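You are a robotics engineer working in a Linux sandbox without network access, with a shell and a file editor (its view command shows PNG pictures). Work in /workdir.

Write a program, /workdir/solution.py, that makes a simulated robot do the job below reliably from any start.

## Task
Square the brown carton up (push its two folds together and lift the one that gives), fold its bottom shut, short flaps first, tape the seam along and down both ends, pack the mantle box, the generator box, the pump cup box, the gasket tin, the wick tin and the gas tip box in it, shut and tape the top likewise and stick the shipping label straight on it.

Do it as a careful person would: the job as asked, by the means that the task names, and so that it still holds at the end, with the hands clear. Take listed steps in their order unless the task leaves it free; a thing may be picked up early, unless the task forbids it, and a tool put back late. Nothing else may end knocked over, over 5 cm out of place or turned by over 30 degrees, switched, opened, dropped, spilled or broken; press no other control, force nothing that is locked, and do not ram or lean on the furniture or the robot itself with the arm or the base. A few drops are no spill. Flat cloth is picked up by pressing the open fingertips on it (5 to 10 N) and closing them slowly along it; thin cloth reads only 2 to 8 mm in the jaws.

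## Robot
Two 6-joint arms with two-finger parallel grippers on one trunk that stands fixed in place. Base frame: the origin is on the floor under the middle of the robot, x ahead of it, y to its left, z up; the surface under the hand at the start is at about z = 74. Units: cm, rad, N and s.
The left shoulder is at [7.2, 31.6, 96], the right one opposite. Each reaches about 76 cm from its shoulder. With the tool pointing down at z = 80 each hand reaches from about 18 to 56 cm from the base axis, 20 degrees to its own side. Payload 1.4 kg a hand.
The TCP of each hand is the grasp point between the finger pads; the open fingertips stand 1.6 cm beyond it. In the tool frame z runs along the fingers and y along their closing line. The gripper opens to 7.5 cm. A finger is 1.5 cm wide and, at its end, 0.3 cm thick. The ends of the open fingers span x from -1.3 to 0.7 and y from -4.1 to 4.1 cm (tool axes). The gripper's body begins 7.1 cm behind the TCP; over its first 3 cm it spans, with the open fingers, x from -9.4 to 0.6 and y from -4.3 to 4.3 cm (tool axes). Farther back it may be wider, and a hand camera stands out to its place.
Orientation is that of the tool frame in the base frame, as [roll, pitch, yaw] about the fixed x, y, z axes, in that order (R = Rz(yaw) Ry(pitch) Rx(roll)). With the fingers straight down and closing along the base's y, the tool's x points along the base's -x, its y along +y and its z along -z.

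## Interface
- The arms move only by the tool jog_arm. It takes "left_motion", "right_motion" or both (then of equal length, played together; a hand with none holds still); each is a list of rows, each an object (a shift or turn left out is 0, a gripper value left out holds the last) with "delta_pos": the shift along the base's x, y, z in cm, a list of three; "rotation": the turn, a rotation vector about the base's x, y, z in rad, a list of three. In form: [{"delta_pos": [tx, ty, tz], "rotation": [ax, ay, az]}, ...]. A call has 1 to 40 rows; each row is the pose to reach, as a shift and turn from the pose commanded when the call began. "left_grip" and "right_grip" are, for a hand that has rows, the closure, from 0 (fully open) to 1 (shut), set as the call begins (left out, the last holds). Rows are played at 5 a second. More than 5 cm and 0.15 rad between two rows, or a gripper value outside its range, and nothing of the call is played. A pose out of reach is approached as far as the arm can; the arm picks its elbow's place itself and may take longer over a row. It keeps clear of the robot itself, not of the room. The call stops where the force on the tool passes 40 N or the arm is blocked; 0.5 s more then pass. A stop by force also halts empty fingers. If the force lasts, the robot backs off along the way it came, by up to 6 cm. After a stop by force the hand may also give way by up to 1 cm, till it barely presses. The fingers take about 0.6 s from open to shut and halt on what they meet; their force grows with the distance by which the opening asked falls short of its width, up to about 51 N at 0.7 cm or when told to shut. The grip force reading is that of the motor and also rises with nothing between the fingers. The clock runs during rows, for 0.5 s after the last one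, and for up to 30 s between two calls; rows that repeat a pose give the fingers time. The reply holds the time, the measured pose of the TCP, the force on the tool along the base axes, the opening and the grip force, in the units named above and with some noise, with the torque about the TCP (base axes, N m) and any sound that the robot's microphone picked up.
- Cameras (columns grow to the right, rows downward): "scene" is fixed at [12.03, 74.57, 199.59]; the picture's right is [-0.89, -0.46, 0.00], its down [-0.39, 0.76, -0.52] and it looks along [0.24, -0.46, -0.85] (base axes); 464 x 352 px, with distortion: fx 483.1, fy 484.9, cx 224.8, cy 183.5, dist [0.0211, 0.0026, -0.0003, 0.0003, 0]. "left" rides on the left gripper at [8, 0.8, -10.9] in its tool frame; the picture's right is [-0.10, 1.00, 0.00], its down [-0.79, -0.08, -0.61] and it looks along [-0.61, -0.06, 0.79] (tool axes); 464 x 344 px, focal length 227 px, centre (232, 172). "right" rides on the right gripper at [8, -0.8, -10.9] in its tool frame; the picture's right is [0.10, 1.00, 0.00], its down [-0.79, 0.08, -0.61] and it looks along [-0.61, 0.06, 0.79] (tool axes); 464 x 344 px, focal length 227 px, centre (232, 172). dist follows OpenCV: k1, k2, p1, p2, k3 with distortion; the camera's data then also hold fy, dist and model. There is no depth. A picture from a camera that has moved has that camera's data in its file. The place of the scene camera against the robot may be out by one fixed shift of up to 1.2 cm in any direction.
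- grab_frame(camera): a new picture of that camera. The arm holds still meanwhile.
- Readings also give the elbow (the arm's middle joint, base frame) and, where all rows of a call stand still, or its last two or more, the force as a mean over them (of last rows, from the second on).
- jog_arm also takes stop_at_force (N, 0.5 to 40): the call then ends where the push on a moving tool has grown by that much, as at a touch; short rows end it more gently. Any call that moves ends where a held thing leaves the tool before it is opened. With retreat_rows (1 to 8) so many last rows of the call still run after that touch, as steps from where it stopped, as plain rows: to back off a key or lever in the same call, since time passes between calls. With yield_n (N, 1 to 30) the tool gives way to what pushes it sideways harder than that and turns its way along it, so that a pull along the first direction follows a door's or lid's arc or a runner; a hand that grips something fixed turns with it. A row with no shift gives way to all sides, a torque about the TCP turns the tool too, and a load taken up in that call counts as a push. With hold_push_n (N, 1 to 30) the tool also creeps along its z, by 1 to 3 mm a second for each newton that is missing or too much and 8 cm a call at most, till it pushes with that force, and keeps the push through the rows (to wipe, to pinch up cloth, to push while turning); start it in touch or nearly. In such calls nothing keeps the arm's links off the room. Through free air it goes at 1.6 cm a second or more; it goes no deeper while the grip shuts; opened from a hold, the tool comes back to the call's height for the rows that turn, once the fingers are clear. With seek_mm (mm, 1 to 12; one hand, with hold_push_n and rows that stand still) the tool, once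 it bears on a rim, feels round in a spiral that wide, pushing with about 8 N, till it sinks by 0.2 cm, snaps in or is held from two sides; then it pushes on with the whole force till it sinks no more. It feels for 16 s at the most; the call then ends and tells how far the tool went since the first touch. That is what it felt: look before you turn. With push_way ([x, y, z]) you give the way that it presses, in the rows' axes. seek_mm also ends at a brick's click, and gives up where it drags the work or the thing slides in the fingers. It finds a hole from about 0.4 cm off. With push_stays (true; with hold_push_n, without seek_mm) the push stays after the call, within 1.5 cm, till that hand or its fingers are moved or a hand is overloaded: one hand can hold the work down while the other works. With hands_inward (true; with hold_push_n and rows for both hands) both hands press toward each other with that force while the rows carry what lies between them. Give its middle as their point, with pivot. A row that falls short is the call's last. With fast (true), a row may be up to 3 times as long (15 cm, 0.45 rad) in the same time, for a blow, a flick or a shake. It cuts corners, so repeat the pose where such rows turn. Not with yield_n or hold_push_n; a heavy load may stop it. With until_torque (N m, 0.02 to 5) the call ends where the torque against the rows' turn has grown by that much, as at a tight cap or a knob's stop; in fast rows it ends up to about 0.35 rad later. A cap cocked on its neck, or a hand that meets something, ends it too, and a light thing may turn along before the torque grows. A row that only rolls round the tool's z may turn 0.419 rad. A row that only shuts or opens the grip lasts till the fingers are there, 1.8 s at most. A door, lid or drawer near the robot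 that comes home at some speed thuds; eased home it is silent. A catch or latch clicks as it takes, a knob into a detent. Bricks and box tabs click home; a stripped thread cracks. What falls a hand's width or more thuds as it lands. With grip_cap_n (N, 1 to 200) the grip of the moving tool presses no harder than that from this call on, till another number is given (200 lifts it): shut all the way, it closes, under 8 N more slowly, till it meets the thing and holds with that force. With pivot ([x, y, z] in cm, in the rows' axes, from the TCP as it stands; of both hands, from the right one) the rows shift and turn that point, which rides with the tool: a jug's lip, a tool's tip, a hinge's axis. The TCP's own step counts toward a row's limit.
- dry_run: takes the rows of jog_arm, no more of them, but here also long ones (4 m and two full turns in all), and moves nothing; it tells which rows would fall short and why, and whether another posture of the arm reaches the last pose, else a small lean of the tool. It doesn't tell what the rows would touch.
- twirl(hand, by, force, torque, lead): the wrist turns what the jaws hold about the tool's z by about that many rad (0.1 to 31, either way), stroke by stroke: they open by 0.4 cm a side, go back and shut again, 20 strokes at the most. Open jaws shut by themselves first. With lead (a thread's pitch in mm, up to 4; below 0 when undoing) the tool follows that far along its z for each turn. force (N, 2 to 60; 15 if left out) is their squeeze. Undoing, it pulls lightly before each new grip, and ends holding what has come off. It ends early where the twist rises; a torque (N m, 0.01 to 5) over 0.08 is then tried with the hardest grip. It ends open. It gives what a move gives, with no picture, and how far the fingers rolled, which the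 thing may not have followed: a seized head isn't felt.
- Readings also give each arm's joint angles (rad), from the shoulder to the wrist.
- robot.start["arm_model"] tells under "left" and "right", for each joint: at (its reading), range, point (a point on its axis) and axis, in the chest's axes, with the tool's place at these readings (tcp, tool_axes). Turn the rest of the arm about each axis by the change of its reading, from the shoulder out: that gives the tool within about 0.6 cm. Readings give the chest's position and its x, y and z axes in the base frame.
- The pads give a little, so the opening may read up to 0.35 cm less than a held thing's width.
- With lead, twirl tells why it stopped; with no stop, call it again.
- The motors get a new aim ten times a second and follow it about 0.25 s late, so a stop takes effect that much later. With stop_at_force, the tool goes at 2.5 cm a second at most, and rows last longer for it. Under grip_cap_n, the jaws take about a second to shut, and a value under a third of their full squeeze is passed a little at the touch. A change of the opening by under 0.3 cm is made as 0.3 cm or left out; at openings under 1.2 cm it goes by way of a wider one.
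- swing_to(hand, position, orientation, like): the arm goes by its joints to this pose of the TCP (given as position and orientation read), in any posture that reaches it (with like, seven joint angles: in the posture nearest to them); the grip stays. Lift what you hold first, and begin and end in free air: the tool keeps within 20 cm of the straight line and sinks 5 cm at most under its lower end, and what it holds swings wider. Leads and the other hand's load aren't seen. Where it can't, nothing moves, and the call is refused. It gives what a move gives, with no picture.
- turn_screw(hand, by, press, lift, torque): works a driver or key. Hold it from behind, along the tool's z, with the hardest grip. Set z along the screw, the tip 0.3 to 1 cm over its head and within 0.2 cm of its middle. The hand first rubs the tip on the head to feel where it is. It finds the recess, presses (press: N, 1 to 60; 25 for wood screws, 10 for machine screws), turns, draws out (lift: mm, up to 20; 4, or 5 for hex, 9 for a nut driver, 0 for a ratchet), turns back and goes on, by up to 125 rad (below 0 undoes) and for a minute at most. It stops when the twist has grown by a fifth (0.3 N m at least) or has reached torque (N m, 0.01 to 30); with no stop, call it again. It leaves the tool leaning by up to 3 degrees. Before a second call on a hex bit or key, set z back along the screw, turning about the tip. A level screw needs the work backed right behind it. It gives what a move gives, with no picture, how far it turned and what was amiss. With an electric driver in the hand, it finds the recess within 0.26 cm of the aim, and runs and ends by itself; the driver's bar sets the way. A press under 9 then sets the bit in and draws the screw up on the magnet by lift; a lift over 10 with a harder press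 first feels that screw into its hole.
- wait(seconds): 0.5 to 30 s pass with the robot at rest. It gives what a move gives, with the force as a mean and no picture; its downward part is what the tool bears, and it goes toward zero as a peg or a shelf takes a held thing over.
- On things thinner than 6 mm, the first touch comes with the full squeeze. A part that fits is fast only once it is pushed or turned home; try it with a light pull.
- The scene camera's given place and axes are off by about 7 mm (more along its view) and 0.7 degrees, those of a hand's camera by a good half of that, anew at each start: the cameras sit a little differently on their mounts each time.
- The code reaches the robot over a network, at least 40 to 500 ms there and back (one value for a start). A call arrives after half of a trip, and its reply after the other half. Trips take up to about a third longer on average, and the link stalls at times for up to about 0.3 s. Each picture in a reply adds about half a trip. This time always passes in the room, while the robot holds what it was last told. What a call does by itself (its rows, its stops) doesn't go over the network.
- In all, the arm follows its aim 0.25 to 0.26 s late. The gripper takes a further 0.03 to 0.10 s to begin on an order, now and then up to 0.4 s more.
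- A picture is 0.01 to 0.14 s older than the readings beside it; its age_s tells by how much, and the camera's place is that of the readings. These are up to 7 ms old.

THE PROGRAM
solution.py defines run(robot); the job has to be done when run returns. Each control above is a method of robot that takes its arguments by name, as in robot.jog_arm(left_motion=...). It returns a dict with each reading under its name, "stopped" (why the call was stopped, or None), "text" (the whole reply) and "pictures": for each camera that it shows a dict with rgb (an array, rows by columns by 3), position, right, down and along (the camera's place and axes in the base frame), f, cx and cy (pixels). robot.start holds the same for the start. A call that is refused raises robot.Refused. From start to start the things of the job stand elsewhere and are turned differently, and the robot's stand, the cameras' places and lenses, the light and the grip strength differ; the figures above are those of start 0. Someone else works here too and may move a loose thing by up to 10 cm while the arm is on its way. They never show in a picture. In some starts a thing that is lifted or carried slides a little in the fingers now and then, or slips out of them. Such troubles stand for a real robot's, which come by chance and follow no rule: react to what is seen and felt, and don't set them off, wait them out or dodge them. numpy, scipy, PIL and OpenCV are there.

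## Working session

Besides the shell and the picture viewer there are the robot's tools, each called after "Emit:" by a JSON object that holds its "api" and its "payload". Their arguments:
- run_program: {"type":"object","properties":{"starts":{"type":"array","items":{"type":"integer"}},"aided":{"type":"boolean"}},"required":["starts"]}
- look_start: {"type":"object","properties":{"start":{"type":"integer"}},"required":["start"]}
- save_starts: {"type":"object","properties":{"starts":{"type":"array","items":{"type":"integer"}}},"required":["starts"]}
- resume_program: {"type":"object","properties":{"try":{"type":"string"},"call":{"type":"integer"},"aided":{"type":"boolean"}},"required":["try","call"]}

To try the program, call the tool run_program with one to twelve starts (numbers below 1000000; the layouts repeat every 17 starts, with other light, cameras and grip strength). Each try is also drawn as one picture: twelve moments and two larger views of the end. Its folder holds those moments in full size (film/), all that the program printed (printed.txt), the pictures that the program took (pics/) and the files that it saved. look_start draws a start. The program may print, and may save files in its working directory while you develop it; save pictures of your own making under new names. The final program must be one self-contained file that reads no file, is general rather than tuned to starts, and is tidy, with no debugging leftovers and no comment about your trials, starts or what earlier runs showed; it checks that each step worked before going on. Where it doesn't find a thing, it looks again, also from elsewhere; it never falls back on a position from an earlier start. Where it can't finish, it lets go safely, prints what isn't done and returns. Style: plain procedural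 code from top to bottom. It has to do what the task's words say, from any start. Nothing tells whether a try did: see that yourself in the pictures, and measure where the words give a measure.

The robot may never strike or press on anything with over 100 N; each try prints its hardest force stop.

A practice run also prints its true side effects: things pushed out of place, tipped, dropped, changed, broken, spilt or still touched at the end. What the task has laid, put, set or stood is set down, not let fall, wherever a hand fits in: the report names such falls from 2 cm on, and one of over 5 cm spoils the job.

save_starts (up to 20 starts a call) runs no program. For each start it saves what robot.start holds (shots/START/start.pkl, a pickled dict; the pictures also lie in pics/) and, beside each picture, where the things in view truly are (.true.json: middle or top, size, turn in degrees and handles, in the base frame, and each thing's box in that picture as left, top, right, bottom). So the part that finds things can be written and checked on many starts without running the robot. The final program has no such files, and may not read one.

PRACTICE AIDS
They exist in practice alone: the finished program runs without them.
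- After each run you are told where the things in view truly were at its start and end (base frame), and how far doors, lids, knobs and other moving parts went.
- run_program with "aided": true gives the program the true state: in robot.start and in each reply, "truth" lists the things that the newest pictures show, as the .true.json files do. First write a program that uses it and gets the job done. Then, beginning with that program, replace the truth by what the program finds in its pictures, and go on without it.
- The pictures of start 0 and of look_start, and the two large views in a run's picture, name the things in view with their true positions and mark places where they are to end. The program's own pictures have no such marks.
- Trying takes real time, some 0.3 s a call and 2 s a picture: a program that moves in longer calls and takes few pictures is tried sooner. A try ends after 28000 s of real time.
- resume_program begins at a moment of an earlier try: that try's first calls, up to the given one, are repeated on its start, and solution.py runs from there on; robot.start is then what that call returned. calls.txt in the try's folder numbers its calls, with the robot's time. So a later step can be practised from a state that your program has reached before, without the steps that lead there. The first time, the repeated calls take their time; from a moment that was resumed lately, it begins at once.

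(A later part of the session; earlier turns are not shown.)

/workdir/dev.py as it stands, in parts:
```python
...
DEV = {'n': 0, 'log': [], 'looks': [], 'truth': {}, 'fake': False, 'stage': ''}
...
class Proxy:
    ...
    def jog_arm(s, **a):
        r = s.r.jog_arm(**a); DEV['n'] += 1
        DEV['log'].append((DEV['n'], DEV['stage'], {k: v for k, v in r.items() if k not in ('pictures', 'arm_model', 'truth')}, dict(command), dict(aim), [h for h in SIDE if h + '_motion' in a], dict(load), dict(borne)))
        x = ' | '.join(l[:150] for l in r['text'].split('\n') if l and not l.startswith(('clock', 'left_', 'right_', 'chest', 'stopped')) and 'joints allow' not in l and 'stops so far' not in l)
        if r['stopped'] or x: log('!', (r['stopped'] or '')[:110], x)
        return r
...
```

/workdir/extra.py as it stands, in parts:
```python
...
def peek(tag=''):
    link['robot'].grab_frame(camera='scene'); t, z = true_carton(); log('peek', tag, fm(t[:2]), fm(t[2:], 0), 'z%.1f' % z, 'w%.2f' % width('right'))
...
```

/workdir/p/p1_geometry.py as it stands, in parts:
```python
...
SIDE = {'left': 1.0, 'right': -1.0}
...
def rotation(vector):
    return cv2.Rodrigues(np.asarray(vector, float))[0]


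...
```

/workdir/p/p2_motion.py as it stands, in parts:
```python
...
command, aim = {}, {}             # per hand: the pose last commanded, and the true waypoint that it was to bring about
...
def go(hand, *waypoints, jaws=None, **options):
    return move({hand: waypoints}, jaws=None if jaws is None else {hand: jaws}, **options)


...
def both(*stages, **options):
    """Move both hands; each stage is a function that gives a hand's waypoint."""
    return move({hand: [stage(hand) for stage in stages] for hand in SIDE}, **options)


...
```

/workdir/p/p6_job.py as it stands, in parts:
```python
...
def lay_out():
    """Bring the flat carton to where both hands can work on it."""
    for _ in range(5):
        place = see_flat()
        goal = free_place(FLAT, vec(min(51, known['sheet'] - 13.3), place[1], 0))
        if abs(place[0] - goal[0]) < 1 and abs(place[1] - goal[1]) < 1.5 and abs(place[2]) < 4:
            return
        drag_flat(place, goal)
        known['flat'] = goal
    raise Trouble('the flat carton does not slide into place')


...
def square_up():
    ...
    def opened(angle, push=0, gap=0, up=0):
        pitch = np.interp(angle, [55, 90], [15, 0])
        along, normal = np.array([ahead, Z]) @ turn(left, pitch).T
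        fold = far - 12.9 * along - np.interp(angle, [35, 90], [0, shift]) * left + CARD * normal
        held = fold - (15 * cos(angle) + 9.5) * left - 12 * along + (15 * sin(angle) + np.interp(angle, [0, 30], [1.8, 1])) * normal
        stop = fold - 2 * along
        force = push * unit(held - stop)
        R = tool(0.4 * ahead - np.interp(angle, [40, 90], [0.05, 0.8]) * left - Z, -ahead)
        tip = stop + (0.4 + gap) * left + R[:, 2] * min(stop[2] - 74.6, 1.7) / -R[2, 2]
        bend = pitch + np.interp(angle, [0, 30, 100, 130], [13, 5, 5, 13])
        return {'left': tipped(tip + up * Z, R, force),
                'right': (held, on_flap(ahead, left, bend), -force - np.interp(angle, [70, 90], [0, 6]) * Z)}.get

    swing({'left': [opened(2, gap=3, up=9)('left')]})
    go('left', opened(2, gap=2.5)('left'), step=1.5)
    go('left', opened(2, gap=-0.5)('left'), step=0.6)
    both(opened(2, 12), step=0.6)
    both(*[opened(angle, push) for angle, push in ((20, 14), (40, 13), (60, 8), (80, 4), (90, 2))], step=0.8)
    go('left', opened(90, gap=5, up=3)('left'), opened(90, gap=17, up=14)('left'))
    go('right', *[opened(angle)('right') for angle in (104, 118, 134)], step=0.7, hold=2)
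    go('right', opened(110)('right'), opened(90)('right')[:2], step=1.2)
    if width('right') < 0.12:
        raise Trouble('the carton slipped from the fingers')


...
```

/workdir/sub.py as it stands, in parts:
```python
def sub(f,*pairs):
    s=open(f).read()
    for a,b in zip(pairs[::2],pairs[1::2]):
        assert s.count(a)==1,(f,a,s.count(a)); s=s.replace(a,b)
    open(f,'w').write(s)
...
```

```bash
cd /workdir && cat dev.py extra.py build.py rows.py lg.sh; cat p/p3*.py p/p5*.py
```

```text
# ================= development harness =================
import pickle, base64, traceback, time
np.set_printoptions(precision=2, suppress=True, linewidth=170)
DEV = {'n': 0, 'log': [], 'looks': [], 'truth': {}, 'fake': False, 'stage': ''}
STATE = ['joint_error', 'base_error', 'mount_error', 'white', 'command', 'aim', 'lag', 'bias', 'load', 'borne', 'known']
def fm(v, d=1): return '[' + ' '.join('%.*f' % (d, x) for x in np.ravel(v)) + ']'
class Proxy:
    def __init__(s, robot): s.r = robot; s.start = robot.start; s.Refused = getattr(robot, 'Refused', Exception)
    def jog_arm(s, **a):
        r = s.r.jog_arm(**a); DEV['n'] += 1
        DEV['log'].append((DEV['n'], DEV['stage'], {k: v for k, v in r.items() if k not in ('pictures', 'arm_model', 'truth')}, dict(command), dict(aim), [h for h in SIDE if h + '_motion' in a], dict(load), dict(borne)))
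        x = ' | '.join(l[:150] for l in r['text'].split('\n') if l and not l.startswith(('clock', 'left_', 'right_', 'chest', 'stopped')) and 'joints allow' not in l and 'stops so far' not in l)
        if r['stopped'] or x: log('!', (r['stopped'] or '')[:110], x)
        return r
    def wait(s, **a):
        DEV['n'] += 1; return s.r.wait(**a)
    def grab_frame(s, camera):
        r = s.r.grab_frame(camera=camera); DEV['n'] += 1
        T = {o['name']: o for o in r.get('truth') or []}
        if DEV.get('tn') != DEV['n'] - 1: DEV['truth'] = {}
        DEV['tn'] = DEV['n']; DEV['truth'].update(T)
        if not DEV['fake']:
            DEV['looks'].append(dict(n=DEV['n'], stage=DEV['stage'], hand=camera, png=cv2.imencode('.png', r['pictures'][camera]['rgb'])[1], cam={k: v for k, v in r['pictures'][camera].items() if k != 'rgb'}, truth=T,
                                     w=width(camera) if camera in SIDE else 0))
        return r
LOG = []
def log(*a): LOG.append('%d ' % DEV['n'] + ' '.join(map(str, a)))
exec(EXTRA)
def run(robot):
    link.update(robot=Proxy(robot), reply=robot.start)
    for hand in SIDE: restart(hand)
    steps = [s if callable(s) else s[1] for s in STEPS]; names = []
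    for f in steps: names.append(f.__name__ + ('2' if f.__name__ in names else ''))
    k = 0; states = {}; g = globals()
    if BLOB:
        st = pickle.loads(base64.b64decode(BLOB)); k = names.index(st['stage']) + 1; DEV['n'] = st['n']
        for a in STATE: g[a].update(st[a])
        if DEV['fake']: link['reply'] = dict(link['reply'], **st['reply'])
    try:
        for f, name in list(zip(steps, names))[k:]:
            DEV['stage'] = name; log('--', name); f()
            states[name] = pickle.loads(pickle.dumps(dict({a: g[a] for a in STATE}, stage=name, n=DEV['n'], reply={k: v for k, v in link['reply'].items() if k not in ('pictures', 'arm_model', 'truth')})))
            if name == STOP: break
        print('DONE', DEV['n'], link['reply']['clock']); log('DONE')
    except Exception as e:
        log('FAILED', repr(e)[:100]); print('FAILED', DEV['stage'], DEV['n'], repr(e)[:200], ' < '.join('%s:%d' % (f.name, f.lineno) for f in traceback.extract_tb(e.__traceback__)[:0:-1][:5]))
    if not DEV['fake']:
        open('log.txt', 'w').write('\n'.join(LOG) + '\n'); pickle.dump(states, open('states.pkl', 'wb')); pickle.dump({k: DEV[k] for k in ('log', 'looks')}, open('dev.pkl', 'wb'))
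def wrap(name, after, before=None):
    g = globals(); f = g[name]
    def w(*a, **k):
        if before: before(*a, **k)
        r = f(*a, **k); after(r, *a, **k); return r
    w.__name__ = name; g[name] = w
    for i, s in enumerate(STEPS):
        if s is f: STEPS[i] = w
def true_carton(T=None):
    T = DEV['truth'] if T is None else T; up = known.get('rim', 92) < 88; end = 'top' if up else 'bottom'
    now = lambda n: T.get('brown carton ' + n, {}).get('now', np.nan)
    t = now('left wall'); t = 180 - now('back wall') if np.isnan(t) else t; sh = (t - 90) * (-1 if up else 1)
    fl = [now('%s %s flap' % (k, end)) for k in (('left', 'right') if up else ('right', 'left')) + ('front', 'back')]
    if 'brown carton' not in T: return np.r_[np.nan, np.nan, np.nan, sh, fl], np.nan
    o = T['brown carton']; yaw = wrapped(o['yaw'], 180); c = np.array(o['centre']) - 7.67 * direction(yaw + 90 + np.nan_to_num(sh))
    return np.r_[c[:2], yaw, sh, fl], c[2]
SC = [0]
wrap('fit', lambda r, *a, **k: SC.__setitem__(0, r[1]))
def _flat(r):
    o = DEV['truth'].get('brown carton inside'); log('flat', fm(r), '%.2f' % SC[0], 'true', o and fm(np.r_[(o['top'] + turn(Z, o['yaw']) @ vec(7.5, 4.45, 0))[:2], o['yaw'] + 90]))
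wrap('see_flat', _flat)
def _carton(r, *a, **k):
    t, z = true_carton(); log('carton', fm(r[:2]), fm(r[2:], 0), '%.2f' % SC[0], 'true', fm(t[:2]), fm(t[2:], 0), 'z%.1f' % z)
wrap('see_carton', _carton)
def peek(tag=''):
    link['robot'].grab_frame(camera='scene'); t, z = true_carton(); log('peek', tag, fm(t[:2]), fm(t[2:], 0), 'z%.1f' % z, 'w%.2f' % width('right'))
for n in ('hook_flap', 'square_up', 'stand_up'): wrap(n, lambda r, n=n: peek(n))
"""python3 build.py [final | run_folder last_stage_done] [stop_stage] -> solution.py"""
import sys,pickle,base64,os,glob,py_compile
src=''.join(open(f).read() for f in sorted(glob.glob('p/p*.py'))); a=sys.argv[1:]; blob=None
if a!=['final']:
    if a and a[0].startswith('runs'):
        st=pickle.load(open(a[0]+'/states.pkl','rb'))[a[1]]; a=a[2:]
        blob=base64.b64encode(pickle.dumps(st)).decode(); print('resume call',st['n'])
    src+='\nBLOB=%r\nSTOP=%r\nEXTRA=%r\n'%(blob,a[0] if a else None,open('extra.py').read())+open('dev.py').read()
open('solution.py','w').write(src); py_compile.compile('solution.py',doraise=True)
"""rows.py RUN first last [l|r]: true pose, error against the aim and effort after each call"""
from off import *
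import sys
exec(source()); g=globals(); run=sys.argv[1]; restore(g,run,keys=KEYS)
for n,st,r,cmd,a,H,*ld in pickle.load(open(run+'/dev.pkl','rb'))['log']:
    if int(sys.argv[2])<=n<=int(sys.argv[3]):
        link['reply']=r; command.update(cmd); o=[]
        if ld: load.update(ld[0]); borne.update(ld[1])
        for h in H:
            if len(sys.argv)>4 and h[0]!=sys.argv[4]: continue
            p,R=pose(h); o.append('%s%s e%s a%s F%s/%s w%.2f'%(h[0],fm(p),fm(p-a[h][0]),fm(np.degrees(between(a[h][1],R)),0),fm(effort(h),0),fm(a[h][2],0),width(h)))
        if o: print(n,'%.0fs'%r['clock'],*o,(r['stopped'] or '')[:30])
#!/bin/bash
# lg.sh RUN [grep pattern]: logs of a run
for d in $(ls -d runs/$1_start* | sort -t t -k3 -n); do echo "== $d"; grep -E "${2:-.}" $d/log.txt | grep -v -E '^[0-9]+ -- ' | cut -c1-${3:-170}; done


# ---------------------------------------------------------------- pictures

FOCAL, CENTRE = 227.2, vec(231.5, 171.5)
MOUNT = {hand: (vec(8.0, 0.8 * s, -10.93), tool(vec(-0.6093, -0.0598 * s, 0.7907), vec(-0.0977 * s, 0.9952, 0)))
         for hand, s in SIDE.items()}
FINGER_ENDS = np.array([[0.6, -3.9, 1.5], [0.6, 3.86, 1.5]])          # of the open jaws, in the tool's axes
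MARK = vec(46.5, 24, 75)
OWN_HAND = np.array([[168, 128], [186, 148], [182, 235], [275, 235], [275, 148], [292, 125], [320, 150], [400, 205],
                     [435, 260], [464, 344], [0, 344], [20, 265], [60, 210], [140, 152]])

white = {hand: np.zeros(2) for hand in SIDE}                 # each camera's colour cast


def make_view(hand, picture, jaws_open=True):
    """A picture with the joint readings that it was taken at and a mask of what the hand leaves free."""
    place, axes = MOUNT[hand]
    R = np.array([picture[key] for key in ('right', 'down', 'along')]).T @ axes.T
    q = inverse(hand, np.array(picture['position']) - R @ place + base_error[hand], R)
    rgb = np.asarray(picture['rgb'], np.uint8)
    free = np.ones(rgb.shape[:2], np.uint8)
    cv2.fillPoly(free, [OWN_HAND], 0)
    if not jaws_open:
        free[125:, 100:364] = 0
    view = {'hand': hand, 'q': q + give(own_weight(hand, q)), 'rgb': rgb, 'free': free}
    view['camera'] = camera_pose(view)
    return view


def mounted(hand):
    """The camera's place and axes in the tool's."""
    return MOUNT[hand][0] + mount_error[hand][:3], MOUNT[hand][1] @ rotation(mount_error[hand][3:])


def camera_pose(view):
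    p, R = forward(view['hand'], view['q'] + joint_error[view['hand']])[:2]
    place, axes = mounted(view['hand'])
    return p + R @ place, R @ axes


def project(camera, points):
    """Pixels of points; those behind the camera land far outside the picture."""
    local = (points - camera[0]) @ camera[1]
    return np.where(local[..., 2:] > 1, CENTRE + FOCAL * local[..., :2] / np.maximum(local[..., 2:], 1), -9999)


def sample(image, pixels):
    """Values of an image at an array of pixels with two leading axes; 0 outside."""
    return cv2.remap(image, pixels.astype(np.float32), None, cv2.INTER_LINEAR)


def features(view):
    """Rays to and descriptors of the distinct points of a picture."""
    points, codes = cv2.SIFT_create(0, 3, 0.015).detectAndCompute(cv2.cvtColor(view['rgb'], cv2.COLOR_RGB2GRAY), view['free'])
    if len(points) < 2:
        return np.zeros((2, 3)) + Z, np.zeros((2, 128))
    rays = np.c_[(np.array([point.pt for point in points]) - 0.25 - CENTRE) / FOCAL, np.ones(len(points))]
    return rays / np.linalg.norm(rays, axis=1, keepdims=True), np.sqrt(codes / codes.sum(1, keepdims=True))


def epipolar(cameras, pairs):
    """By how many pixels each pair of rays misses meeting."""
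    i, j, a, b = pairs
    places, axes = (np.array(part) for part in zip(*cameras))
    a, b, base = np.einsum('nij,nj->ni', axes[i], a), np.einsum('nij,nj->ni', axes[j], b), places[j] - places[i]
    return FOCAL * (np.cross(a, b) * base).sum(1) / np.sqrt((np.cross(base, a) ** 2 + np.cross(base, b) ** 2).sum(1))


def match(views):
    """Pairs of rays from two views that seem to show the same point."""
    found = [features(view) for view in views]
    parts = []
    for i, (rays, codes) in enumerate(found):
        for j, (other_rays, other_codes) in enumerate(found[:i]):
            unlike = 1 - codes @ other_codes.T
            best, two = unlike.argmin(1), np.partition(unlike, 1, axis=1)
            sure = (two[:, 0] < 0.6 * two[:, 1]) & (unlike.argmin(0)[best] == np.arange(len(best)))
            parts.append((np.full(sure.sum(), i), np.full(sure.sum(), j), rays[sure], other_rays[best[sure]]))
    pairs = [np.concatenate(part) for part in zip(*parts)]
    near = np.abs(epipolar([view['camera'] for view in views], pairs)) < 28
    return [part[near] for part in pairs]


def finger_ends(views):
    """Pixels of the two fingertips, which stay dark while the background changes."""
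    bright = np.percentile([view['rgb'].max(2) for view in views], 85, axis=0).astype(np.float32)
    ends = []
    for column, row in project(MOUNT[views[0]['hand']], FINGER_ENDS).round().astype(int):
        patch = cv2.resize(bright[row - 16:row + 24, column - 20:column + 20], None, fx=4, fy=4)
        dark = patch < (np.percentile(patch, 3) + np.median(patch[:60])) / 2
        _, parts, sizes, _ = cv2.connectedComponentsWithStats(dark.astype(np.uint8))
        rows, columns = np.nonzero(parts == 1 + sizes[1:, cv2.CC_STAT_AREA].argmax())
        ends.append((column - 20.375 + columns[rows < rows.min() + 12].mean() / 4, row - 16.375 + rows.min() / 4))
    return np.array(ends)


def improve(misses, x, prior, spread, scale, trust):
    """One robust Gauss-Newton step. misses(x) are in pixels; those far beyond the scale count little."""
    r = misses(x)
    J = np.array([(misses(x + 1e-4 * spread * e) - r) / 1e-4 for e in np.eye(len(x))]).T
    weights = trust / scale ** 2 / (1 + (r / scale) ** 2) ** 2
    return x - spread * np.linalg.solve(J.T @ (J * weights[:, None]) + np.eye(len(x)), J.T @ (weights * r) + (x - prior) / spread)


def look(hand):
    picture = link['robot'].grab_frame(camera=hand)['pictures'][hand]
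    return make_view(hand, picture, width(hand) > OPEN - 0.5)


def viewpoint(hand, target, offset):
    """A pose that puts the camera at an offset from the target and shows that clear of the fingers."""
    for nearer in (0, 3, 6, 9, 12):
        place = target + offset - nearer * outward(hand, target + offset)
        sight = tool(target - place, -outward(hand, target) - Z)
        R = turn(sight[:, 1], 17) @ sight
        if margin(hand, place - R @ MOUNT[hand][0], R) > 0.06:
            break
    return place - R @ MOUNT[hand][0], R


def watch(target, hands=SIDE, offset=vec(-16, 19, 26)):
    """Views of a place, each hand's from its own side."""
    swing({hand: [viewpoint(hand, target, offset * (1, SIDE[hand], 1))] for hand in hands}, jaws=dict.fromkeys(hands, OPEN), hold=3)
    return [look(hand) for hand in hands]


def adopt(errors):
    """Set the errors of both arms. The readings are true, or nearly so, at one mark on the table."""
    for hand, values in zip(SIDE, errors.reshape(2, -1)):
        joint_error[hand], mount_error[hand], base_error[hand] = values[:6], values[6:12], ZERO
        mark = MARK * (1, SIDE[hand], 1)
        q = inverse(hand, mark, tool(-Z, -X))
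        base_error[hand] = mark + values[12:] - forward(hand, q + values[:6] + give(own_weight(hand, q)))[0]


def calibrate(views):
    """Find the errors of the joints' readings and of the cameras' mounts from how the views agree."""
    pairs = match(views)
    if len(pairs[0]) < 200:
        raise Trouble('the pictures show too little to calibrate the arms')
    ends = {hand: finger_ends([view for view in views if view['hand'] == hand]) for hand in SIDE}

    def misses(errors):
        adopt(errors)
        tips = [project(mounted(hand), FINGER_ENDS) - ends[hand] for hand in SIDE]
        return np.r_[epipolar([camera_pose(view) for view in views], pairs), np.tile(np.ravel(tips), 40) / 2]

    spread = np.tile(np.r_[np.radians([0.3, 0.3, 0.3, 2, 1.7, 2]), [0.25] * 3, [0.004] * 3, [0.2] * 3], 2)
    errors = np.zeros(len(spread))
    for scale in (20, 14, 10, 6, 4, 3, 2, 1.5, 1, 1):
        errors = improve(misses, errors, 0, spread, scale, 0.08)
    agreed = np.median(np.abs(misses(errors))) < 1.5
    for hand in SIDE:
        command[hand] = (command[hand][0] + base_error[hand], command[hand][1])
        aim[hand] = pose(hand) + (ZERO,)
    for view in views:
        view['camera'] = camera_pose(view)
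    if not agreed:
        raise Trouble('the views do not agree')


# ---------------------------------------------------------------- the things of the job

ORDER = {'mantle box': ('red', 7, 5, 3), 'generator box': ('blue', 9, 2.6, 2.4), 'pump cup box': ('green', 5, 4, 2.8),
         'gasket tin': ('yellow', 5, 5, 2.4), 'wick tin': ('black', 4.2, 4.2, 3.2), 'gas tip box': ('white', 4.2, 3.6, 2.6)}
ORDER_BOARD, TOOL_BOARD, FLAT, LABEL = rectangle(21, 32), rectangle(35, 30), rectangle(25.1, 37), rectangle(11.4, 7.6)
FEEDER_TOP, GUN_MIDDLE = 82.7, 78.1

# The gun's red handle and hub as it lies, from its roller. The flat carton's short panel lies along its +y.
GUN = joined(prism(rectangle(12.6, 2.15) + vec(-22.85, 3.08, 0), 76.7, 79.5), prism(circle(7.3) + vec(-10.5, 5.86, 0), 80.45, 80.45))
FLAT_CARTON = joined(prism(rectangle(25.1, 21.75) - 7.625 * Y, 75.2, 75.2), prism(rectangle(24.8, 14.7) + 11.15 * Y, 74.9, 74.9))


def within(centre, radius):
    return np.linalg.norm(GRID[..., :2] - centre[:2], axis=2) < radius


def inside(outline, place, margin=0):
    """The cells of the grid that a rectangle covers, with a margin."""
    return (np.abs((GRID - vec(place[0], place[1], 0)) @ turn(Z, place[2])) <= outline.max(0) + margin).all(2)


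def find_item(name, views, allowed):
    colour, length, breadth, height = ORDER[name]
    outline = circle(length) if 'tin' in name else rectangle(length, breadth)
    top = BOARD + height
    guess = likeliest(overhead(views, colour, top - 0.5), outline, [0] if 'tin' in name else range(0, 180, 15), allowed)
    solid = prism(outline, top if colour == 'white' else BOARD, top)
    return best_fit(placed(solid), [np.r_[guess[:2], guess[2] + quarter, 0] for quarter in (0, 90)[:1 + (0 < length - breadth < 1.5)]],
                    [0.6, 0.6, 8, 0.15], views, colour)


def find_gun(views, allowed):
    guess = likeliest(overhead(views, 'red', 80), GUN, range(-60, 61, 6), allowed)
    return fit(placed(GUN), guess[:3], [0.8, 0.8, 3], views, 'red')


def find_label(views, allowed):
    guess = likeliest(overhead(views, 'white', FEEDER_TOP), LABEL, range(-45, 46, 9), allowed)
    return fit(placed(prism(LABEL, FEEDER_TOP, FEEDER_TOP)), np.r_[guess[:3], 0], [0.7, 0.7, 5, 0.2], views, 'white')


def find_board(outline, views, allowed, headings):
    guess = likeliest(overhead(views, 'tan', BOARD), outline, headings, allowed, rim=2.5)
    return fit(placed(prism(outline, TABLE, BOARD)), guess[:3], [1, 1, 3], views, 'tan')


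def find_flat(views, allowed):
    guess = likeliest(overhead(views, 'tan', 75) * allowed, FLAT, range(-90, 90, 4), rim=2.5)
    return best_fit(placed(FLAT_CARTON), [guess[:3], guess[:3] + (0, 0, 180)], [0.8, 0.8, 2.5], views, 'tan')


def sheet_foot(views):
    """How near the instruction sheet comes."""
    sheet = cv2.erode(overhead(views, 'white', TABLE), np.ones((3, 15))) > 0.5
    return GRID[..., 0][sheet & (np.abs(GRID[..., 1]) < 18) & (GRID[..., 0] > 60)].min(initial=80) - CELL


def open_carton(rim):
    """The model of a standing carton: its x, y, heading and shear, and how far its far, near, left and right flaps are folded."""
    def model(x):
        ahead, left = direction(x[2]), direction(x[2] + 90 + x[3])
        corners, faces = prism(vec(x[0], x[1], 0) + rectangle(22.6, 15.6)[:, :2] @ (ahead, left), TABLE, rim)
        flaps = []
        for (i, j), angle, drop in zip(((3, 0), (1, 2), (0, 1), (2, 3)), x[4:], (CARD, CARD, 0, 0)):
            along = unit(corners[j] - corners[i])
            inward = cross(Z, along)
            a, b = corners[[i, j]] + 0.15 * inward - drop * Z + np.outer((0.3 + drop, -0.3 - drop), along)
            reach = FLAP * (Z * cos(angle) + inward * sin(angle))
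            flaps.append((np.array([a, b, b + reach, a + reach]), [[0, 1, 2, 3]]))
        return joined((corners, faces[1:]), *flaps)
    return model
```

```bash
cd /workdir && ./lg.sh 116 && cat fk.sh fake_extra.py && sed -n 1,200p fake.py
```

```text
== runs/116_start1
39 flat [51.1 2.4 1.9] 0.41 true [51.6 2.6 2.0]
48 peek hook_flap [51.3 17.8] [-85 -88 -1 0 0 -11] z77.7 w0.27
57 peek square_up [nan nan] [nan -61 -2 0 0 -2] znan w0.27
60 peek stand_up [53.5 -11.0] [1 -64 -2 0 0 -20] z86.8 w0.27
69 carton [43.9 -7.9] [3 4 1 -3 1 -6] 0.05 true [53.0 -11.9] [4 -65 -1 0 0 -7] z86.4
69 DONE
== runs/116_start5
39 flat [32.5 -9.1 -12.3] 0.48 true [32.6 -9.1 -13.0]
47 flat [49.9 -8.8 -0.2] 0.47 true [50.2 -8.9 0.0]
55 flat [49.9 -8.8 -0.2] 0.47 true [50.2 -8.9 0.0]
63 flat [49.9 -8.8 1.6] 0.48 true [50.2 -8.9 1.0]
71 flat [50.0 -8.8 1.4] 0.48 true [50.3 -8.9 1.0]
80 peek hook_flap [50.5 6.3] [-87 -88 nan 0 0 -11] z77.4 w0.29
89 peek square_up [nan nan] [nan 11 nan 0 0 -4] znan w0.25
92 peek stand_up [46.3 -6.2] [1 -19 -1 0 0 -6] z87.0 w0.25
101 carton [42.2 -5.7] [5 4 -1 -1 -2 -6] 0.28 true [42.2 -5.9] [5 3 -1 -0 -0 -5] z86.6
101 DONE
== runs/116_start10
== runs/116_start12
39 flat [51.2 9.2 29.3] 0.43 true [51.8 9.1 29.0]
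47 flat [51.9 8.1 4.3] 0.44 true [52.4 8.3 4.0]
55 flat [51.8 8.1 3.2] 0.44 true [52.3 8.3 3.0]
64 peek hook_flap [51.6 23.6] [-83 -88 nan -0 0 -12] z77.5 w0.28
73 peek square_up [nan nan] [nan -64 -2 -0 0 -2] znan w0.28
76 peek stand_up [51.5 -9.2] [1 -68 -2 -0 0 -21] z87.2 w0.25
85 carton [42.1 -6.0] [4 2 -2 -3 1 -3] 0.04 true [51.5 -9.4] [4 -68 -1 -0 0 -7] z86.3
85 DONE
#!/bin/bash
st=$1; shift; L=(${@:-0 1 2 3 4 5 6 7 8 9 10 11 12 13 14 15 16}); n=$(( (${#L[@]}+1)/2 ))
export OMP_NUM_THREADS=1 OPENBLAS_NUM_THREADS=1; : > v/b.txt
python3 fake.py $st ${L[@]:0:$n} > v/a.txt 2>&1 & [ ${#L[@]} -gt 1 ] && python3 fake.py $st ${L[@]:$n} > v/b.txt 2>&1; wait; cat v/a.txt v/b.txt
def move_ok(): pass
"""python3 fake.py [from_stage:]to_stage starts... : IK / clearance check of the job on recorded layouts, with ideal perception"""
from off import *
import sys
src=source()+"\nBLOB=None\nSTOP=None\nEXTRA=''\n"+open('dev.py').read()
span=sys.argv[1].split(':'); S=list(map(int,sys.argv[2:])) or range(17)
for s in S:
    g={'__name__':'job'}; exec(src,g); G=type('G',(),{})(); G.__dict__=g; G.DEV['fake']=True
    f='v/known_%d.pkl'%s
    if not os.path.exists(f):
        V,T=surveyed(g,s); G.take_stock(V); pickle.dump(G.known,open(f,'wb'))
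    for k,v in pickle.load(open('v/cal_%d.pkl'%s,'rb')).items(): g[k].update(v)
    G.known.update(pickle.load(open(f,'rb'))); worst={}
    class Robot:
        start={}
        def __init__(r):
            r.w={h:7.5 for h in G.SIDE}; r.q={h:G.SURVEY[-1] for h in G.SIDE}; r.c={h:G.forward(h,r.q[h])[:2] for h in G.SIDE}; r.start=r.reply()
        def reply(r): return dict({h+'_joint angles':np.insert(r.q[h],2,0) for h in G.SIDE},**{h+'_gripper_width':r.w[h] for h in G.SIDE},stopped=None,text='',clock=0)
        def jog_arm(r,**a):
            H=[h for h in G.SIDE if h+'_motion' in a]; c0=dict(r.c); st=G.DEV['stage']
            for k in range(len(a[H[0]+'_motion'])):
                for h in H:
                    row=a[h+'_motion'][k]; r.c[h]=(c0[h][0]+row['delta_pos'],G.rotation(row['rotation'])@c0[h][1])
                    note(st,'stand',G.stand_room(h,G.inverse(h,*r.c[h])),h[0]+fm(r.c[h][0],0))
                note(st,'arms',G.clearance(r.c),fm(r.c['left'][0],0)+fm(r.c['right'][0],0))
            for h in H:
                q=G.inverse(h,*r.c[h]); r.q[h]=q-G.torques(h,q,r.c[h][1],G.aim[h][2])/G.STIFFNESS-G.lag[h]
                if h+'_grip' in a: r.w[h]=max(7.5*(1-a[h+'_grip']),g['HELD'].get(st.rstrip('2'),.27) if a[h+'_grip']>.99 else 0)
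            return r.reply()
    def note(st,kind,v,info):
        if v<worst.get((st,kind),(9,))[0]: worst[st,kind]=(v,info,G.DEV['n'])
    cf=G.command_for
    def command_for(h,w):
        q=G.inverse(h,*w[:2]); m=np.minimum(q-G.LOW,G.HIGH-q); m[2]*=.25
        note(G.DEV['stage'],'ik',G.margin(h,*w),h[0]+fm(w[0],0)+('j%d'%(m.argmin()+1) if m.min()<G.margin(h,*w)+.08 else 'S')); return cf(h,w)
    g.update(command_for=command_for,HELD={},look=lambda h:{'hand':h},fit=lambda m,x,*a,**k:(np.array(x,float),.6),survey=lambda:None)
    exec(open('fake_extra.py').read(),g)
    G.STEPS[0]=lambda:None; G.STOP=span[-1]; out=[]; g['print']=lambda *a,**k:out.append(' '.join(map(str,a)))
    G.run(Robot()); names=list(dict.fromkeys(k[0] for k in worst)); i0=names.index(span[0]) if len(span)>1 and span[0] in names else 0
    print(s,out[-1][:150],*['| %s %s %.2f %s'%(k[0],k[1],v[0],v[1]) for k,v in worst.items() if v[0]<{'ik':.03,'arms':.7,'stand':.3}[k[1]] and names.index(k[0])>=i0],flush=True)grep: runs/116_start10/log.txt: No such file or directory
```

```bash
cd /workdir && cat sub.py && python3 - <<'E'
from sub import *
sub('dev.py',"""        r = s.r.jog_arm(**a); DEV['n'] += 1
        DEV['log'].append((DEV['n'], DEV['stage'], {k: v for k, v in r.items() if k not in ('pictures', 'arm_model', 'truth')}, dict(command), dict(aim), [h for h in SIDE if h + '_motion' in a], dict(load), dict(borne)))
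""","""        r = s.r.jog_arm(**a); DEV['n'] += 1
        now = dict(command, **{h: (command[h][0] + a[h + '_motion'][-1]['delta_pos'], rotation(a[h + '_motion'][-1]['rotation']) @ command[h][1]) for h in SIDE if h + '_motion' in a})
        DEV['log'].append((DEV['n'], DEV['stage'], {k: v for k, v in r.items() if k not in ('pictures', 'arm_model', 'truth')}, now, dict(aim), [h for h in SIDE if h + '_motion' in a], dict(load), dict(borne)))
""")
sub(J,"""        pitch = np.interp(angle, [55, 90], [15, 0])""","""        pitch = np.interp(angle, [50, 90], [15, 0])""",
"""R[:, 2] * min(stop[2] - 74.6, 1.7) / -R[2, 2]""","""R[:, 2] * (stop[2] - 74.8) / -R[2, 2]""",
"""np.interp(angle, [40, 90], [0.05, 0.8])""","""np.interp(angle, [40, 100], [0.05, 0.8])""",
"""np.interp(angle, [70, 90], [0, 6])""","""np.interp(angle, [70, 100], [0, 7])""",
"""    both(*[opened(angle, push) for angle, push in ((20, 14), (40, 13), (60, 8), (80, 4), (90, 2))], step=0.8)
    go('left', opened(90, gap=5, up=3)('left'), opened(90, gap=17, up=14)('left'))
    go('right', *[opened(angle)('right') for angle in (104, 118, 134)], step=0.7, hold=2)
""","""    for angle, push in ((20, 14), (40, 13), (60, 10), (80, 7), (100, 4)):
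        both(opened(angle, push), step=0.8)
        PEEK(angle)
    both(opened(110, gap=5, up=2), opened(118, gap=10, up=5), opened(134, gap=17, up=14), step=0.8, hold=2)
    PEEK(134)
""")
sub('extra.py',"def peek(tag=''):","def PEEK(tag=''):\n    peek(tag)\ndef peek(tag=''):")
open('fake_extra.py','w').write("def PEEK(*a): pass\n")
E
./fk.sh square_up:square_up
```

```text
def sub(f,*pairs):
    s=open(f).read()
    for a,b in zip(pairs[::2],pairs[1::2]):
        assert s.count(a)==1,(f,a,s.count(a)); s=s.replace(a,b)
    open(f,'w').write(s)
def redef(f,name,text):
    """replace the top-level function name by text"""
    import re
    s=open(f).read(); m=re.search(r'^def %s\(.*?(?=^\S)'%name,s+'\n#',re.S|re.M); assert m,name
    open(f,'w').write(s[:m.start()]+text.strip('\n')+('\n\n\n' if text.strip() else '')+s[m.end():])
J='p/p6_job.py'
0 DONE 26 0
1 DONE 26 0
2 DONE 26 0 | square_up arms -0.44 [52 1 81][44 -6 88]
3 DONE 26 0
4 DONE 26 0
5 DONE 26 0 | square_up arms -0.59 [53 1 82][44 -6 89]
6 DONE 26 0
7 DONE 26 0 | square_up arms 0.08 [51 2 80][44 -6 88]
8 DONE 26 0
9 DONE 26 0 | square_up arms -0.51 [53 2 81][44 -5 88]
10 DONE 26 0
11 DONE 26 0
12 DONE 26 0
13 DONE 26 0
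14 DONE 26 0
15 DONE 26 0
16 DONE 26 0 | square_up arms 0.19 [54 2 82][45 -5 91]
```

```bash
cd /workdir && python3 - <<'E'
from sub import *
sub(J,"opened(110, gap=5, up=2), opened(118, gap=10, up=5), opened(134, gap=17, up=14)","opened(102, gap=6, up=1), opened(112, gap=13, up=4), opened(134, gap=19, up=14)",
"abs(place[0] - goal[0]) < 1 and abs(place[1] - goal[1]) < 1.5 and abs(place[2]) < 4","abs(place[0] - goal[0]) < 1.5 and abs(place[1] - goal[1]) < 2 and abs(place[2]) < 5")
E
./fk.sh square_up:square_up 2 5 7 9 16 1; python3 build.py true_up
```

```text
2 DONE 26 0 | square_up arms -0.44 [52 1 81][44 -6 88]
5 DONE 26 0 | square_up arms -0.59 [53 1 82][44 -6 89]
7 DONE 26 0 | square_up arms 0.08 [51 2 80][44 -6 88]
9 DONE 26 0 | square_up arms -0.51 [53 2 81][44 -5 88]
16 DONE 26 0 | square_up arms 0.19 [54 2 82][45 -5 91]
1 DONE 20 0
```

Emit:
{"api": "run_program", "payload": {"starts": [1,12,27,9], "aided": true}}

```text
start 1: the program ran to its end; ended at 153 s after 78 calls; force stops 0; side effects: none; picture: runs/117_start1/film.png
truly, at the start (base frame, cm): brown carton middle [51.4, 10.1, 74.2], turned -88.0 degrees; mantle box middle [43.4, 39.2, 76.7], turned 67.0 degrees; brown carton inside top [46.9, 9.9, 81.8], turned -88.0 degrees; generator box middle [63.7, 32.1, 76.4], turned 68.0 degrees; pump cup box middle [47.1, 49.1, 76.6], turned 72.0 degrees; gasket tin middle [53.0, 35.1, 76.4], turned 67.0 degrees; wick tin middle [56.9, 45.4, 76.8], turned 72.0 degrees; gas tip box middle [67.6, 42.4, 76.5], turned 72.0 degrees; shipping label middle [54.4, -39.9, 82.7], turned -89.0 degrees; brown carton back bottom flap middle [43.0, -5.2, 75.1], turned to 0.0 degrees (shut 90.0, open 0.0); brown carton front bottom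 flap middle [42.5, 9.8, 74.2], turned to 0.0 degrees (shut 90.0, open 0.0); brown carton left bottom flap middle [42.8, 13.3, 74.8], turned to 0.0 degrees (shut 90.0, open 0.0); brown carton back wall middle [51.9, -4.9, 75.1], turned to 178.0 degrees (shut 90.0, open 0.0); brown carton left wall middle [51.3, 13.6, 74.8], turned to 2.0 degrees (shut 90.0, open 0.0); brown carton back top flap middle [60.7, -4.7, 75.1], turned to 0.0 degrees (shut 90.0, open 0.0); red tape gun middle [53.5, -24.4, 78.1], turned 1.0 degrees
truly, at the end (base frame, cm): mantle box middle [43.4, 39.2, 76.7], turned 67.0 degrees; brown carton inside top [55.1, 1.6, 82.1], turned -152.0 degrees; generator box middle [63.7, 32.1, 76.4], turned 68.0 degrees; pump cup box middle [47.1, 49.1, 76.6], turned 72.0 degrees; gasket tin middle [53.0, 35.1, 76.4], turned 67.0 degrees; wick tin middle [56.9, 45.4, 76.8], turned 72.0 degrees; gas tip box middle [67.6, 42.4, 76.5], turned 72.0 degrees; shipping label middle [54.4, -39.9, 82.7], turned -89.0 degrees; brown carton back bottom flap middle [39.9, -1.9, 75.9], turned to -11.8 degrees (shut 90.0, open 0.0); brown carton back wall middle [44.1, -9.7, 75.7], turned to 178.0 degrees (shut 90.0, open 0.0); brown carton back top flap middle [48.3, -17.5, 76.2], turned to -0.6 degrees (shut 90.0, open 0.0); brown carton right bottom flap middle [37.0, -3.9, 74.6], turned to 1.3 degrees (shut 90.0, open 0.0); red tape gun middle [53.5, -26.3, 78.1], turned 1.0 degrees; brown carton front bottom flap middle [53.2, 5.1, 74.3], turned to 2.1 degrees (shut 90.0, open 0.0); brown carton left bottom flap middle [56.4, 6.5, 74.9], turned to -1.6 degrees (shut 90.0, open 0.0); packing tool board middle [54.8, -31.4, 74.6], turned -89.0 degrees
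truly, parts that move: brown carton back bottom flap turns from 90 (shut) to 0 (open) degrees: 0 at the start, -28.3 to 0 on the way, -11.8 at the end; brown carton front bottom flap turns from 90 (shut) to 0 (open) degrees: 0 at the start, 0 to 2.1 on the way, 2.1 at the end; brown carton left bottom flap turns from 90 (shut) to 0 (open) degrees: 0 at the start, -1.6 to 0 on the way, -1.6 at the end; brown carton back wall turns from 90 (shut) to 0 (open) degrees: 178 at the start, 165.2 to 178 on the way, 178 at the end; brown carton left wall turns from 90 (shut) to 0 (open) degrees: 2 at the start, 2 to 14.8 on the way, 5.4 at the end; brown carton back top flap turns from 90 (shut) to 0 (open) degrees: 0 at the start, -5.9 to 0 on the way, -0.6 at the end; brown carton left top flap turns from 90 (shut) to 0 (open) degrees: 0 at the start, -1.6 to 0 on the way, -1 at the end; brown carton front top flap turns from 90 (shut) to 0 (open) degrees: 0 at the start, 0 to 2.4 on the way, 1.1 at the end
DONE 78 152.2

start 12: the program ran to its end; ended at 178 s after 86 calls; force stops 0; side effects: none; picture: runs/117_start12/film.png
truly, at the start (base frame, cm): brown carton middle [48.1, 15.7, 74.2], turned -61.0 degrees; mantle box middle [52.2, 62.1, 76.7], turned -33.0 degrees; brown carton inside top [44.3, 13.5, 81.8], turned -61.0 degrees; generator box middle [41.5, 43.4, 76.4], turned -33.0 degrees; pump cup box middle [61.2, 56.7, 76.6], turned -29.0 degrees; gasket tin middle [46.3, 53.3, 76.4], turned -33.0 degrees; wick tin middle [55.8, 47.7, 76.8], turned -29.0 degrees; gas tip box middle [51.0, 37.7, 76.5], turned -28.0 degrees; shipping label middle [50.8, -36.5, 82.7], turned -86.0 degrees; brown carton left bottom flap middle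 [39.0, 14.6, 74.8], turned to 0.0 degrees (shut 90.0, open 0.0); brown carton front bottom flap middle [40.4, 11.3, 74.2], turned to 0.0 degrees (shut 90.0, open 0.0); brown carton back bottom flap middle [47.7, -1.8, 75.1], turned to 0.0 degrees (shut 90.0, open 0.0); brown carton left wall middle [46.4, 18.7, 74.8], turned to 2.0 degrees (shut 90.0, open 0.0); brown carton back wall middle [55.5, 2.6, 75.1], turned to 178.0 degrees (shut 90.0, open 0.0); brown carton left top flap middle [53.8, 22.9, 74.8], turned to 0.0 degrees (shut 90.0, open 0.0); red tape gun middle [49.1, -21.1, 78.1], turned 4.0 degrees
truly, at the end (base frame, cm): mantle box middle [52.2, 62.1, 76.7], turned -33.0 degrees; brown carton inside top [58.2, 2.6, 82.1], turned -167.0 degrees; generator box middle [41.5, 43.4, 76.4], turned -33.0 degrees; pump cup box middle [61.2, 56.7, 76.6], turned -29.0 degrees; gasket tin middle [46.3, 53.3, 76.4], turned -33.0 degrees; wick tin middle [55.8, 47.7, 76.8], turned -29.0 degrees; gas tip box middle [51.0, 37.7, 76.5], turned -28.0 degrees; shipping label middle [50.8, -36.5, 82.7], turned -86.0 degrees; brown carton back bottom flap middle [42.8, 2.9, 76.3], turned to -18.0 degrees (shut 90.0, open 0.0); brown carton back top flap middle [46.8, -14.2, 76.3], turned to -0.7 degrees (shut 90.0, open 0.0); brown carton right bottom flap middle [39.4, 1.8, 74.6], turned to 1.8 degrees (shut 90.0, open 0.0); brown carton back wall middle [44.8, -5.6, 75.6], turned to 178.0 degrees (shut 90.0, open 0.0); red tape gun middle [49.3, -25.0, 78.1], turned 1.0 degrees; packing tool board middle [50.7, -28.0, 74.6], turned -86.0 degrees; brown carton front bottom flap middle [57.3, 6.4, 74.3], turned to 2.0 degrees (shut 90.0, open 0.0); label feeder middle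 [53.4, -36.3, 78.9], turned -86.0 degrees
truly, parts that move: brown carton left bottom flap turns from 90 (shut) to 0 (open) degrees: 0 at the start, 0 to 0 on the way, -0 at the end; brown carton front bottom flap turns from 90 (shut) to 0 (open) degrees: 0 at the start, 0 to 2 on the way, 2 at the end; brown carton back bottom flap turns from 90 (shut) to 0 (open) degrees: 0 at the start, -37.6 to 0 on the way, -18 at the end; brown carton left wall turns from 90 (shut) to 0 (open) degrees: 2 at the start, 2 to 8.5 on the way, 5.6 at the end; brown carton back wall turns from 90 (shut) to 0 (open) degrees: 178 at the start, 171.5 to 178 on the way, 178 at the end; brown carton left top flap turns from 90 (shut) to 0 (open) degrees: 0 at the start, -1.7 to 0 on the way, -1 at the end; brown carton front top flap turns from 90 (shut) to 0 (open) degrees: 0 at the start, 0 to 2.2 on the way, 1 at the end; brown carton back top flap turns from 90 (shut) to 0 (open) degrees: 0 at the start, -5.3 to 0 on the way, -0.7 at the end
DONE 86 176.9

start 27: the program did not end by itself; ended at 44 s after 36 calls; force stops 0; side effects: none; picture: runs/117_start27/film.png
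truly, at the start (base frame, cm): brown carton middle [45.4, -5.9, 74.2], turned -86.0 degrees; mantle box middle [56.6, 14.4, 76.7], turned -172.0 degrees; brown carton inside top [40.9, -6.2, 81.8], turned -86.0 degrees; generator box middle [52.2, 35.5, 76.4], turned -171.0 degrees; pump cup box middle [46.3, 12.5, 76.6], turned -167.0 degrees; gasket tin middle [55.2, 24.8, 76.4], turned -172.0 degrees; wick tin middle [44.4, 22.8, 76.8], turned -167.0 degrees; gas tip box middle [41.4, 33.5, 76.5], turned -167.0 degrees; shipping label middle [52.7, -56.0, 82.7], turned -89.0 degrees; brown carton front bottom flap middle [36.5, -6.5, 74.2], turned to 0.0 degrees (shut 90.0, open 0.0); copper reserve cap middle [42.5, 56.2, 76.1], turned -90.0 degrees; brown carton back bottom flap middle [37.5, -21.5, 75.1], turned to 0.0 degrees (shut 90.0, open 0.0); brown carton left bottom flap middle [36.7, -3.0, 74.8], turned to 0.0 degrees (shut 90.0, open 0.0); winged air valve middle [42.5, 63.3, 76.2], turned -90.0 degrees; brown carton left wall middle [45.2, -2.4, 74.8], turned to 2.0 degrees (shut 90.0, open 0.0); brown carton back wall middle [46.4, -20.9, 75.1], turned to 178.0 degrees (shut 90.0, open 0.0)
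truly, at the end (base frame, cm): brown carton middle [45.4, -5.9, 74.2], turned -86.0 degrees; mantle box middle [56.6, 14.4, 76.7], turned -172.0 degrees; brown carton inside top [40.9, -6.2, 81.8], turned -86.0 degrees; generator box middle [52.2, 35.5, 76.4], turned -171.0 degrees; pump cup box middle [46.3, 12.5, 76.6], turned -167.0 degrees; gasket tin middle [55.2, 24.8, 76.4], turned -172.0 degrees; wick tin middle [44.4, 22.8, 76.8], turned -167.0 degrees; gas tip box middle [41.4, 33.5, 76.5], turned -167.0 degrees; shipping label middle [52.7, -56.0, 82.7], turned -89.0 degrees; brown carton back bottom flap middle [37.5, -21.5, 75.1], turned to 0.0 degrees (shut 90.0, open 0.0); order board middle [49.7, 24.3, 74.6], turned -170.0 degrees; red tape gun middle [51.8, -40.4, 78.1], turned 1.0 degrees; brown carton back wall middle [46.4, -20.9, 75.1], turned to 178.0 degrees (shut 90.0, open 0.0)
truly, parts that move: brown carton front bottom flap turns from 90 (shut) to 0 (open) degrees: 0 at the start, 0 to 0 on the way, 0 at the end; brown carton back bottom flap turns from 90 (shut) to 0 (open) degrees: 0 at the start, 0 to 0 on the way, 0 at the end; brown carton left bottom flap turns from 90 (shut) to 0 (open) degrees: 0 at the start, 0 to 0 on the way, 0 at the end; brown carton left wall turns from 90 (shut) to 0 (open) degrees: 2 at the start, 2 to 2 on the way, 2 at the end; brown carton back wall turns from 90 (shut) to 0 (open) degrees: 178 at the start, 178 to 178 on the way, 178 at the end; brown carton back top flap turns from 90 (shut) to 0 (open) degrees: 0 at the start, 0 to 0 on the way, 0 at the end; brown carton front top flap turns from 90 (shut) to 0 (open) degrees: 0 at the start, 0 to 0 on the way, 0 at the end; brown carton left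 top flap turns from 90 (shut) to 0 (open) degrees: 0 at the start, 0 to 0 on the way, 0 at the end

start 9: the program ran to its end; ended at 178 s after 86 calls; force stops 0; side effects: none; picture: runs/117_start9/film.png
truly, at the start (base frame, cm): brown carton middle [40.9, 0.1, 74.2], turned -94.0 degrees; mantle box middle [55.2, 25.6, 76.7], turned -152.0 degrees; brown carton inside top [36.4, 0.4, 81.8], turned -94.0 degrees; generator box middle [44.0, 43.9, 76.4], turned -152.0 degrees; pump cup box middle [46.2, 20.3, 76.6], turned -148.0 degrees; gasket tin middle [50.4, 34.9, 76.4], turned -152.0 degrees; wick tin middle [40.9, 29.4, 76.8], turned -148.0 degrees; gas tip box middle [34.5, 38.4, 76.5], turned -147.0 degrees; shipping label middle [47.5, -49.8, 82.7], turned -90.0 degrees; brown carton back bottom flap middle [31.1, -14.3, 75.1], turned to 0.0 degrees (shut 90.0, open 0.0); brown carton front bottom flap middle [32.0, 0.7, 74.2], turned to 0.0 degrees (shut 90.0, open 0.0); brown carton left bottom flap middle [32.6, 4.2, 74.8], turned to 0.0 degrees (shut 90.0, open 0.0); brown carton back wall middle [39.9, -14.8, 75.1], turned to 178.0 degrees (shut 90.0, open 0.0); order board middle [45.4, 32.6, 74.6], turned -150.0 degrees; brown carton left wall middle [41.1, 3.6, 74.8], turned to 2.0 degrees (shut 90.0, open 0.0); brown carton back top flap middle [48.8, -15.4, 75.1], turned to 0.0 degrees (shut 90.0, open 0.0)
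truly, at the end (base frame, cm): mantle box middle [54.9, 27.8, 76.7], turned -164.0 degrees; brown carton inside top [57.2, 3.2, 81.8], turned -176.0 degrees; generator box middle [43.8, 44.4, 76.4], turned -151.0 degrees; pump cup box middle [45.5, 23.5, 76.6], turned -156.0 degrees; gasket tin middle [50.2, 35.4, 76.4], turned -152.0 degrees; wick tin middle [40.8, 29.9, 76.8], turned -147.0 degrees; gas tip box middle [34.3, 38.9, 76.5], turned -147.0 degrees; shipping label middle [47.5, -49.8, 82.7], turned -90.0 degrees; brown carton back bottom flap middle [41.9, 6.6, 75.4], turned to -4.3 degrees (shut 90.0, open 0.0); brown carton right bottom flap middle [38.4, 6.0, 74.5], turned to 1.1 degrees (shut 90.0, open 0.0); brown carton back top flap middle [43.1, -11.1, 75.1], turned to -0.6 degrees (shut 90.0, open 0.0); brown carton back wall middle [42.5, -2.2, 75.1], turned to 178.0 degrees (shut 90.0, open 0.0); red tape gun middle [46.8, -34.3, 78.1], turned 0.0 degrees; brown carton front bottom flap middle [56.9, 7.6, 74.2], turned to 0.2 degrees (shut 90.0, open 0.0); brown carton front top flap middle [58.1, -10.1, 74.2], turned to 0.9 degrees (shut 90.0, open 0.0); brown carton left bottom flap middle [60.4, 7.5, 74.8], turned to 0.2 degrees (shut 90.0, open 0.0)
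truly, parts that move: brown carton back bottom flap turns from 90 (shut) to 0 (open) degrees: 0 at the start, -17.8 to 0 on the way, -4.3 at the end; brown carton front bottom flap turns from 90 (shut) to 0 (open) degrees: 0 at the start, 0 to 0.2 on the way, 0.2 at the end; brown carton left bottom flap turns from 90 (shut) to 0 (open) degrees: 0 at the start, 0 to 0.2 on the way, 0.2 at the end; brown carton back wall turns from 90 (shut) to 0 (open) degrees: 178 at the start, 168.3 to 178 on the way, 178 at the end; brown carton left wall turns from 90 (shut) to 0 (open) degrees: 2 at the start, 2 to 11.7 on the way, 5.2 at the end; brown carton back top flap turns from 90 (shut) to 0 (open) degrees: 0 at the start, -5.7 to 0.1 on the way, -0.6 at the end; brown carton left top flap turns from 90 (shut) to 0 (open) degrees: 0 at the start, -1.9 to 0 on the way, -0.9 at the end; brown carton front top flap turns from 90 (shut) to 0 (open) degrees: 0 at the start, 0 to 2.7 on the way, 0.9 at the end
DONE 86 177.2
```

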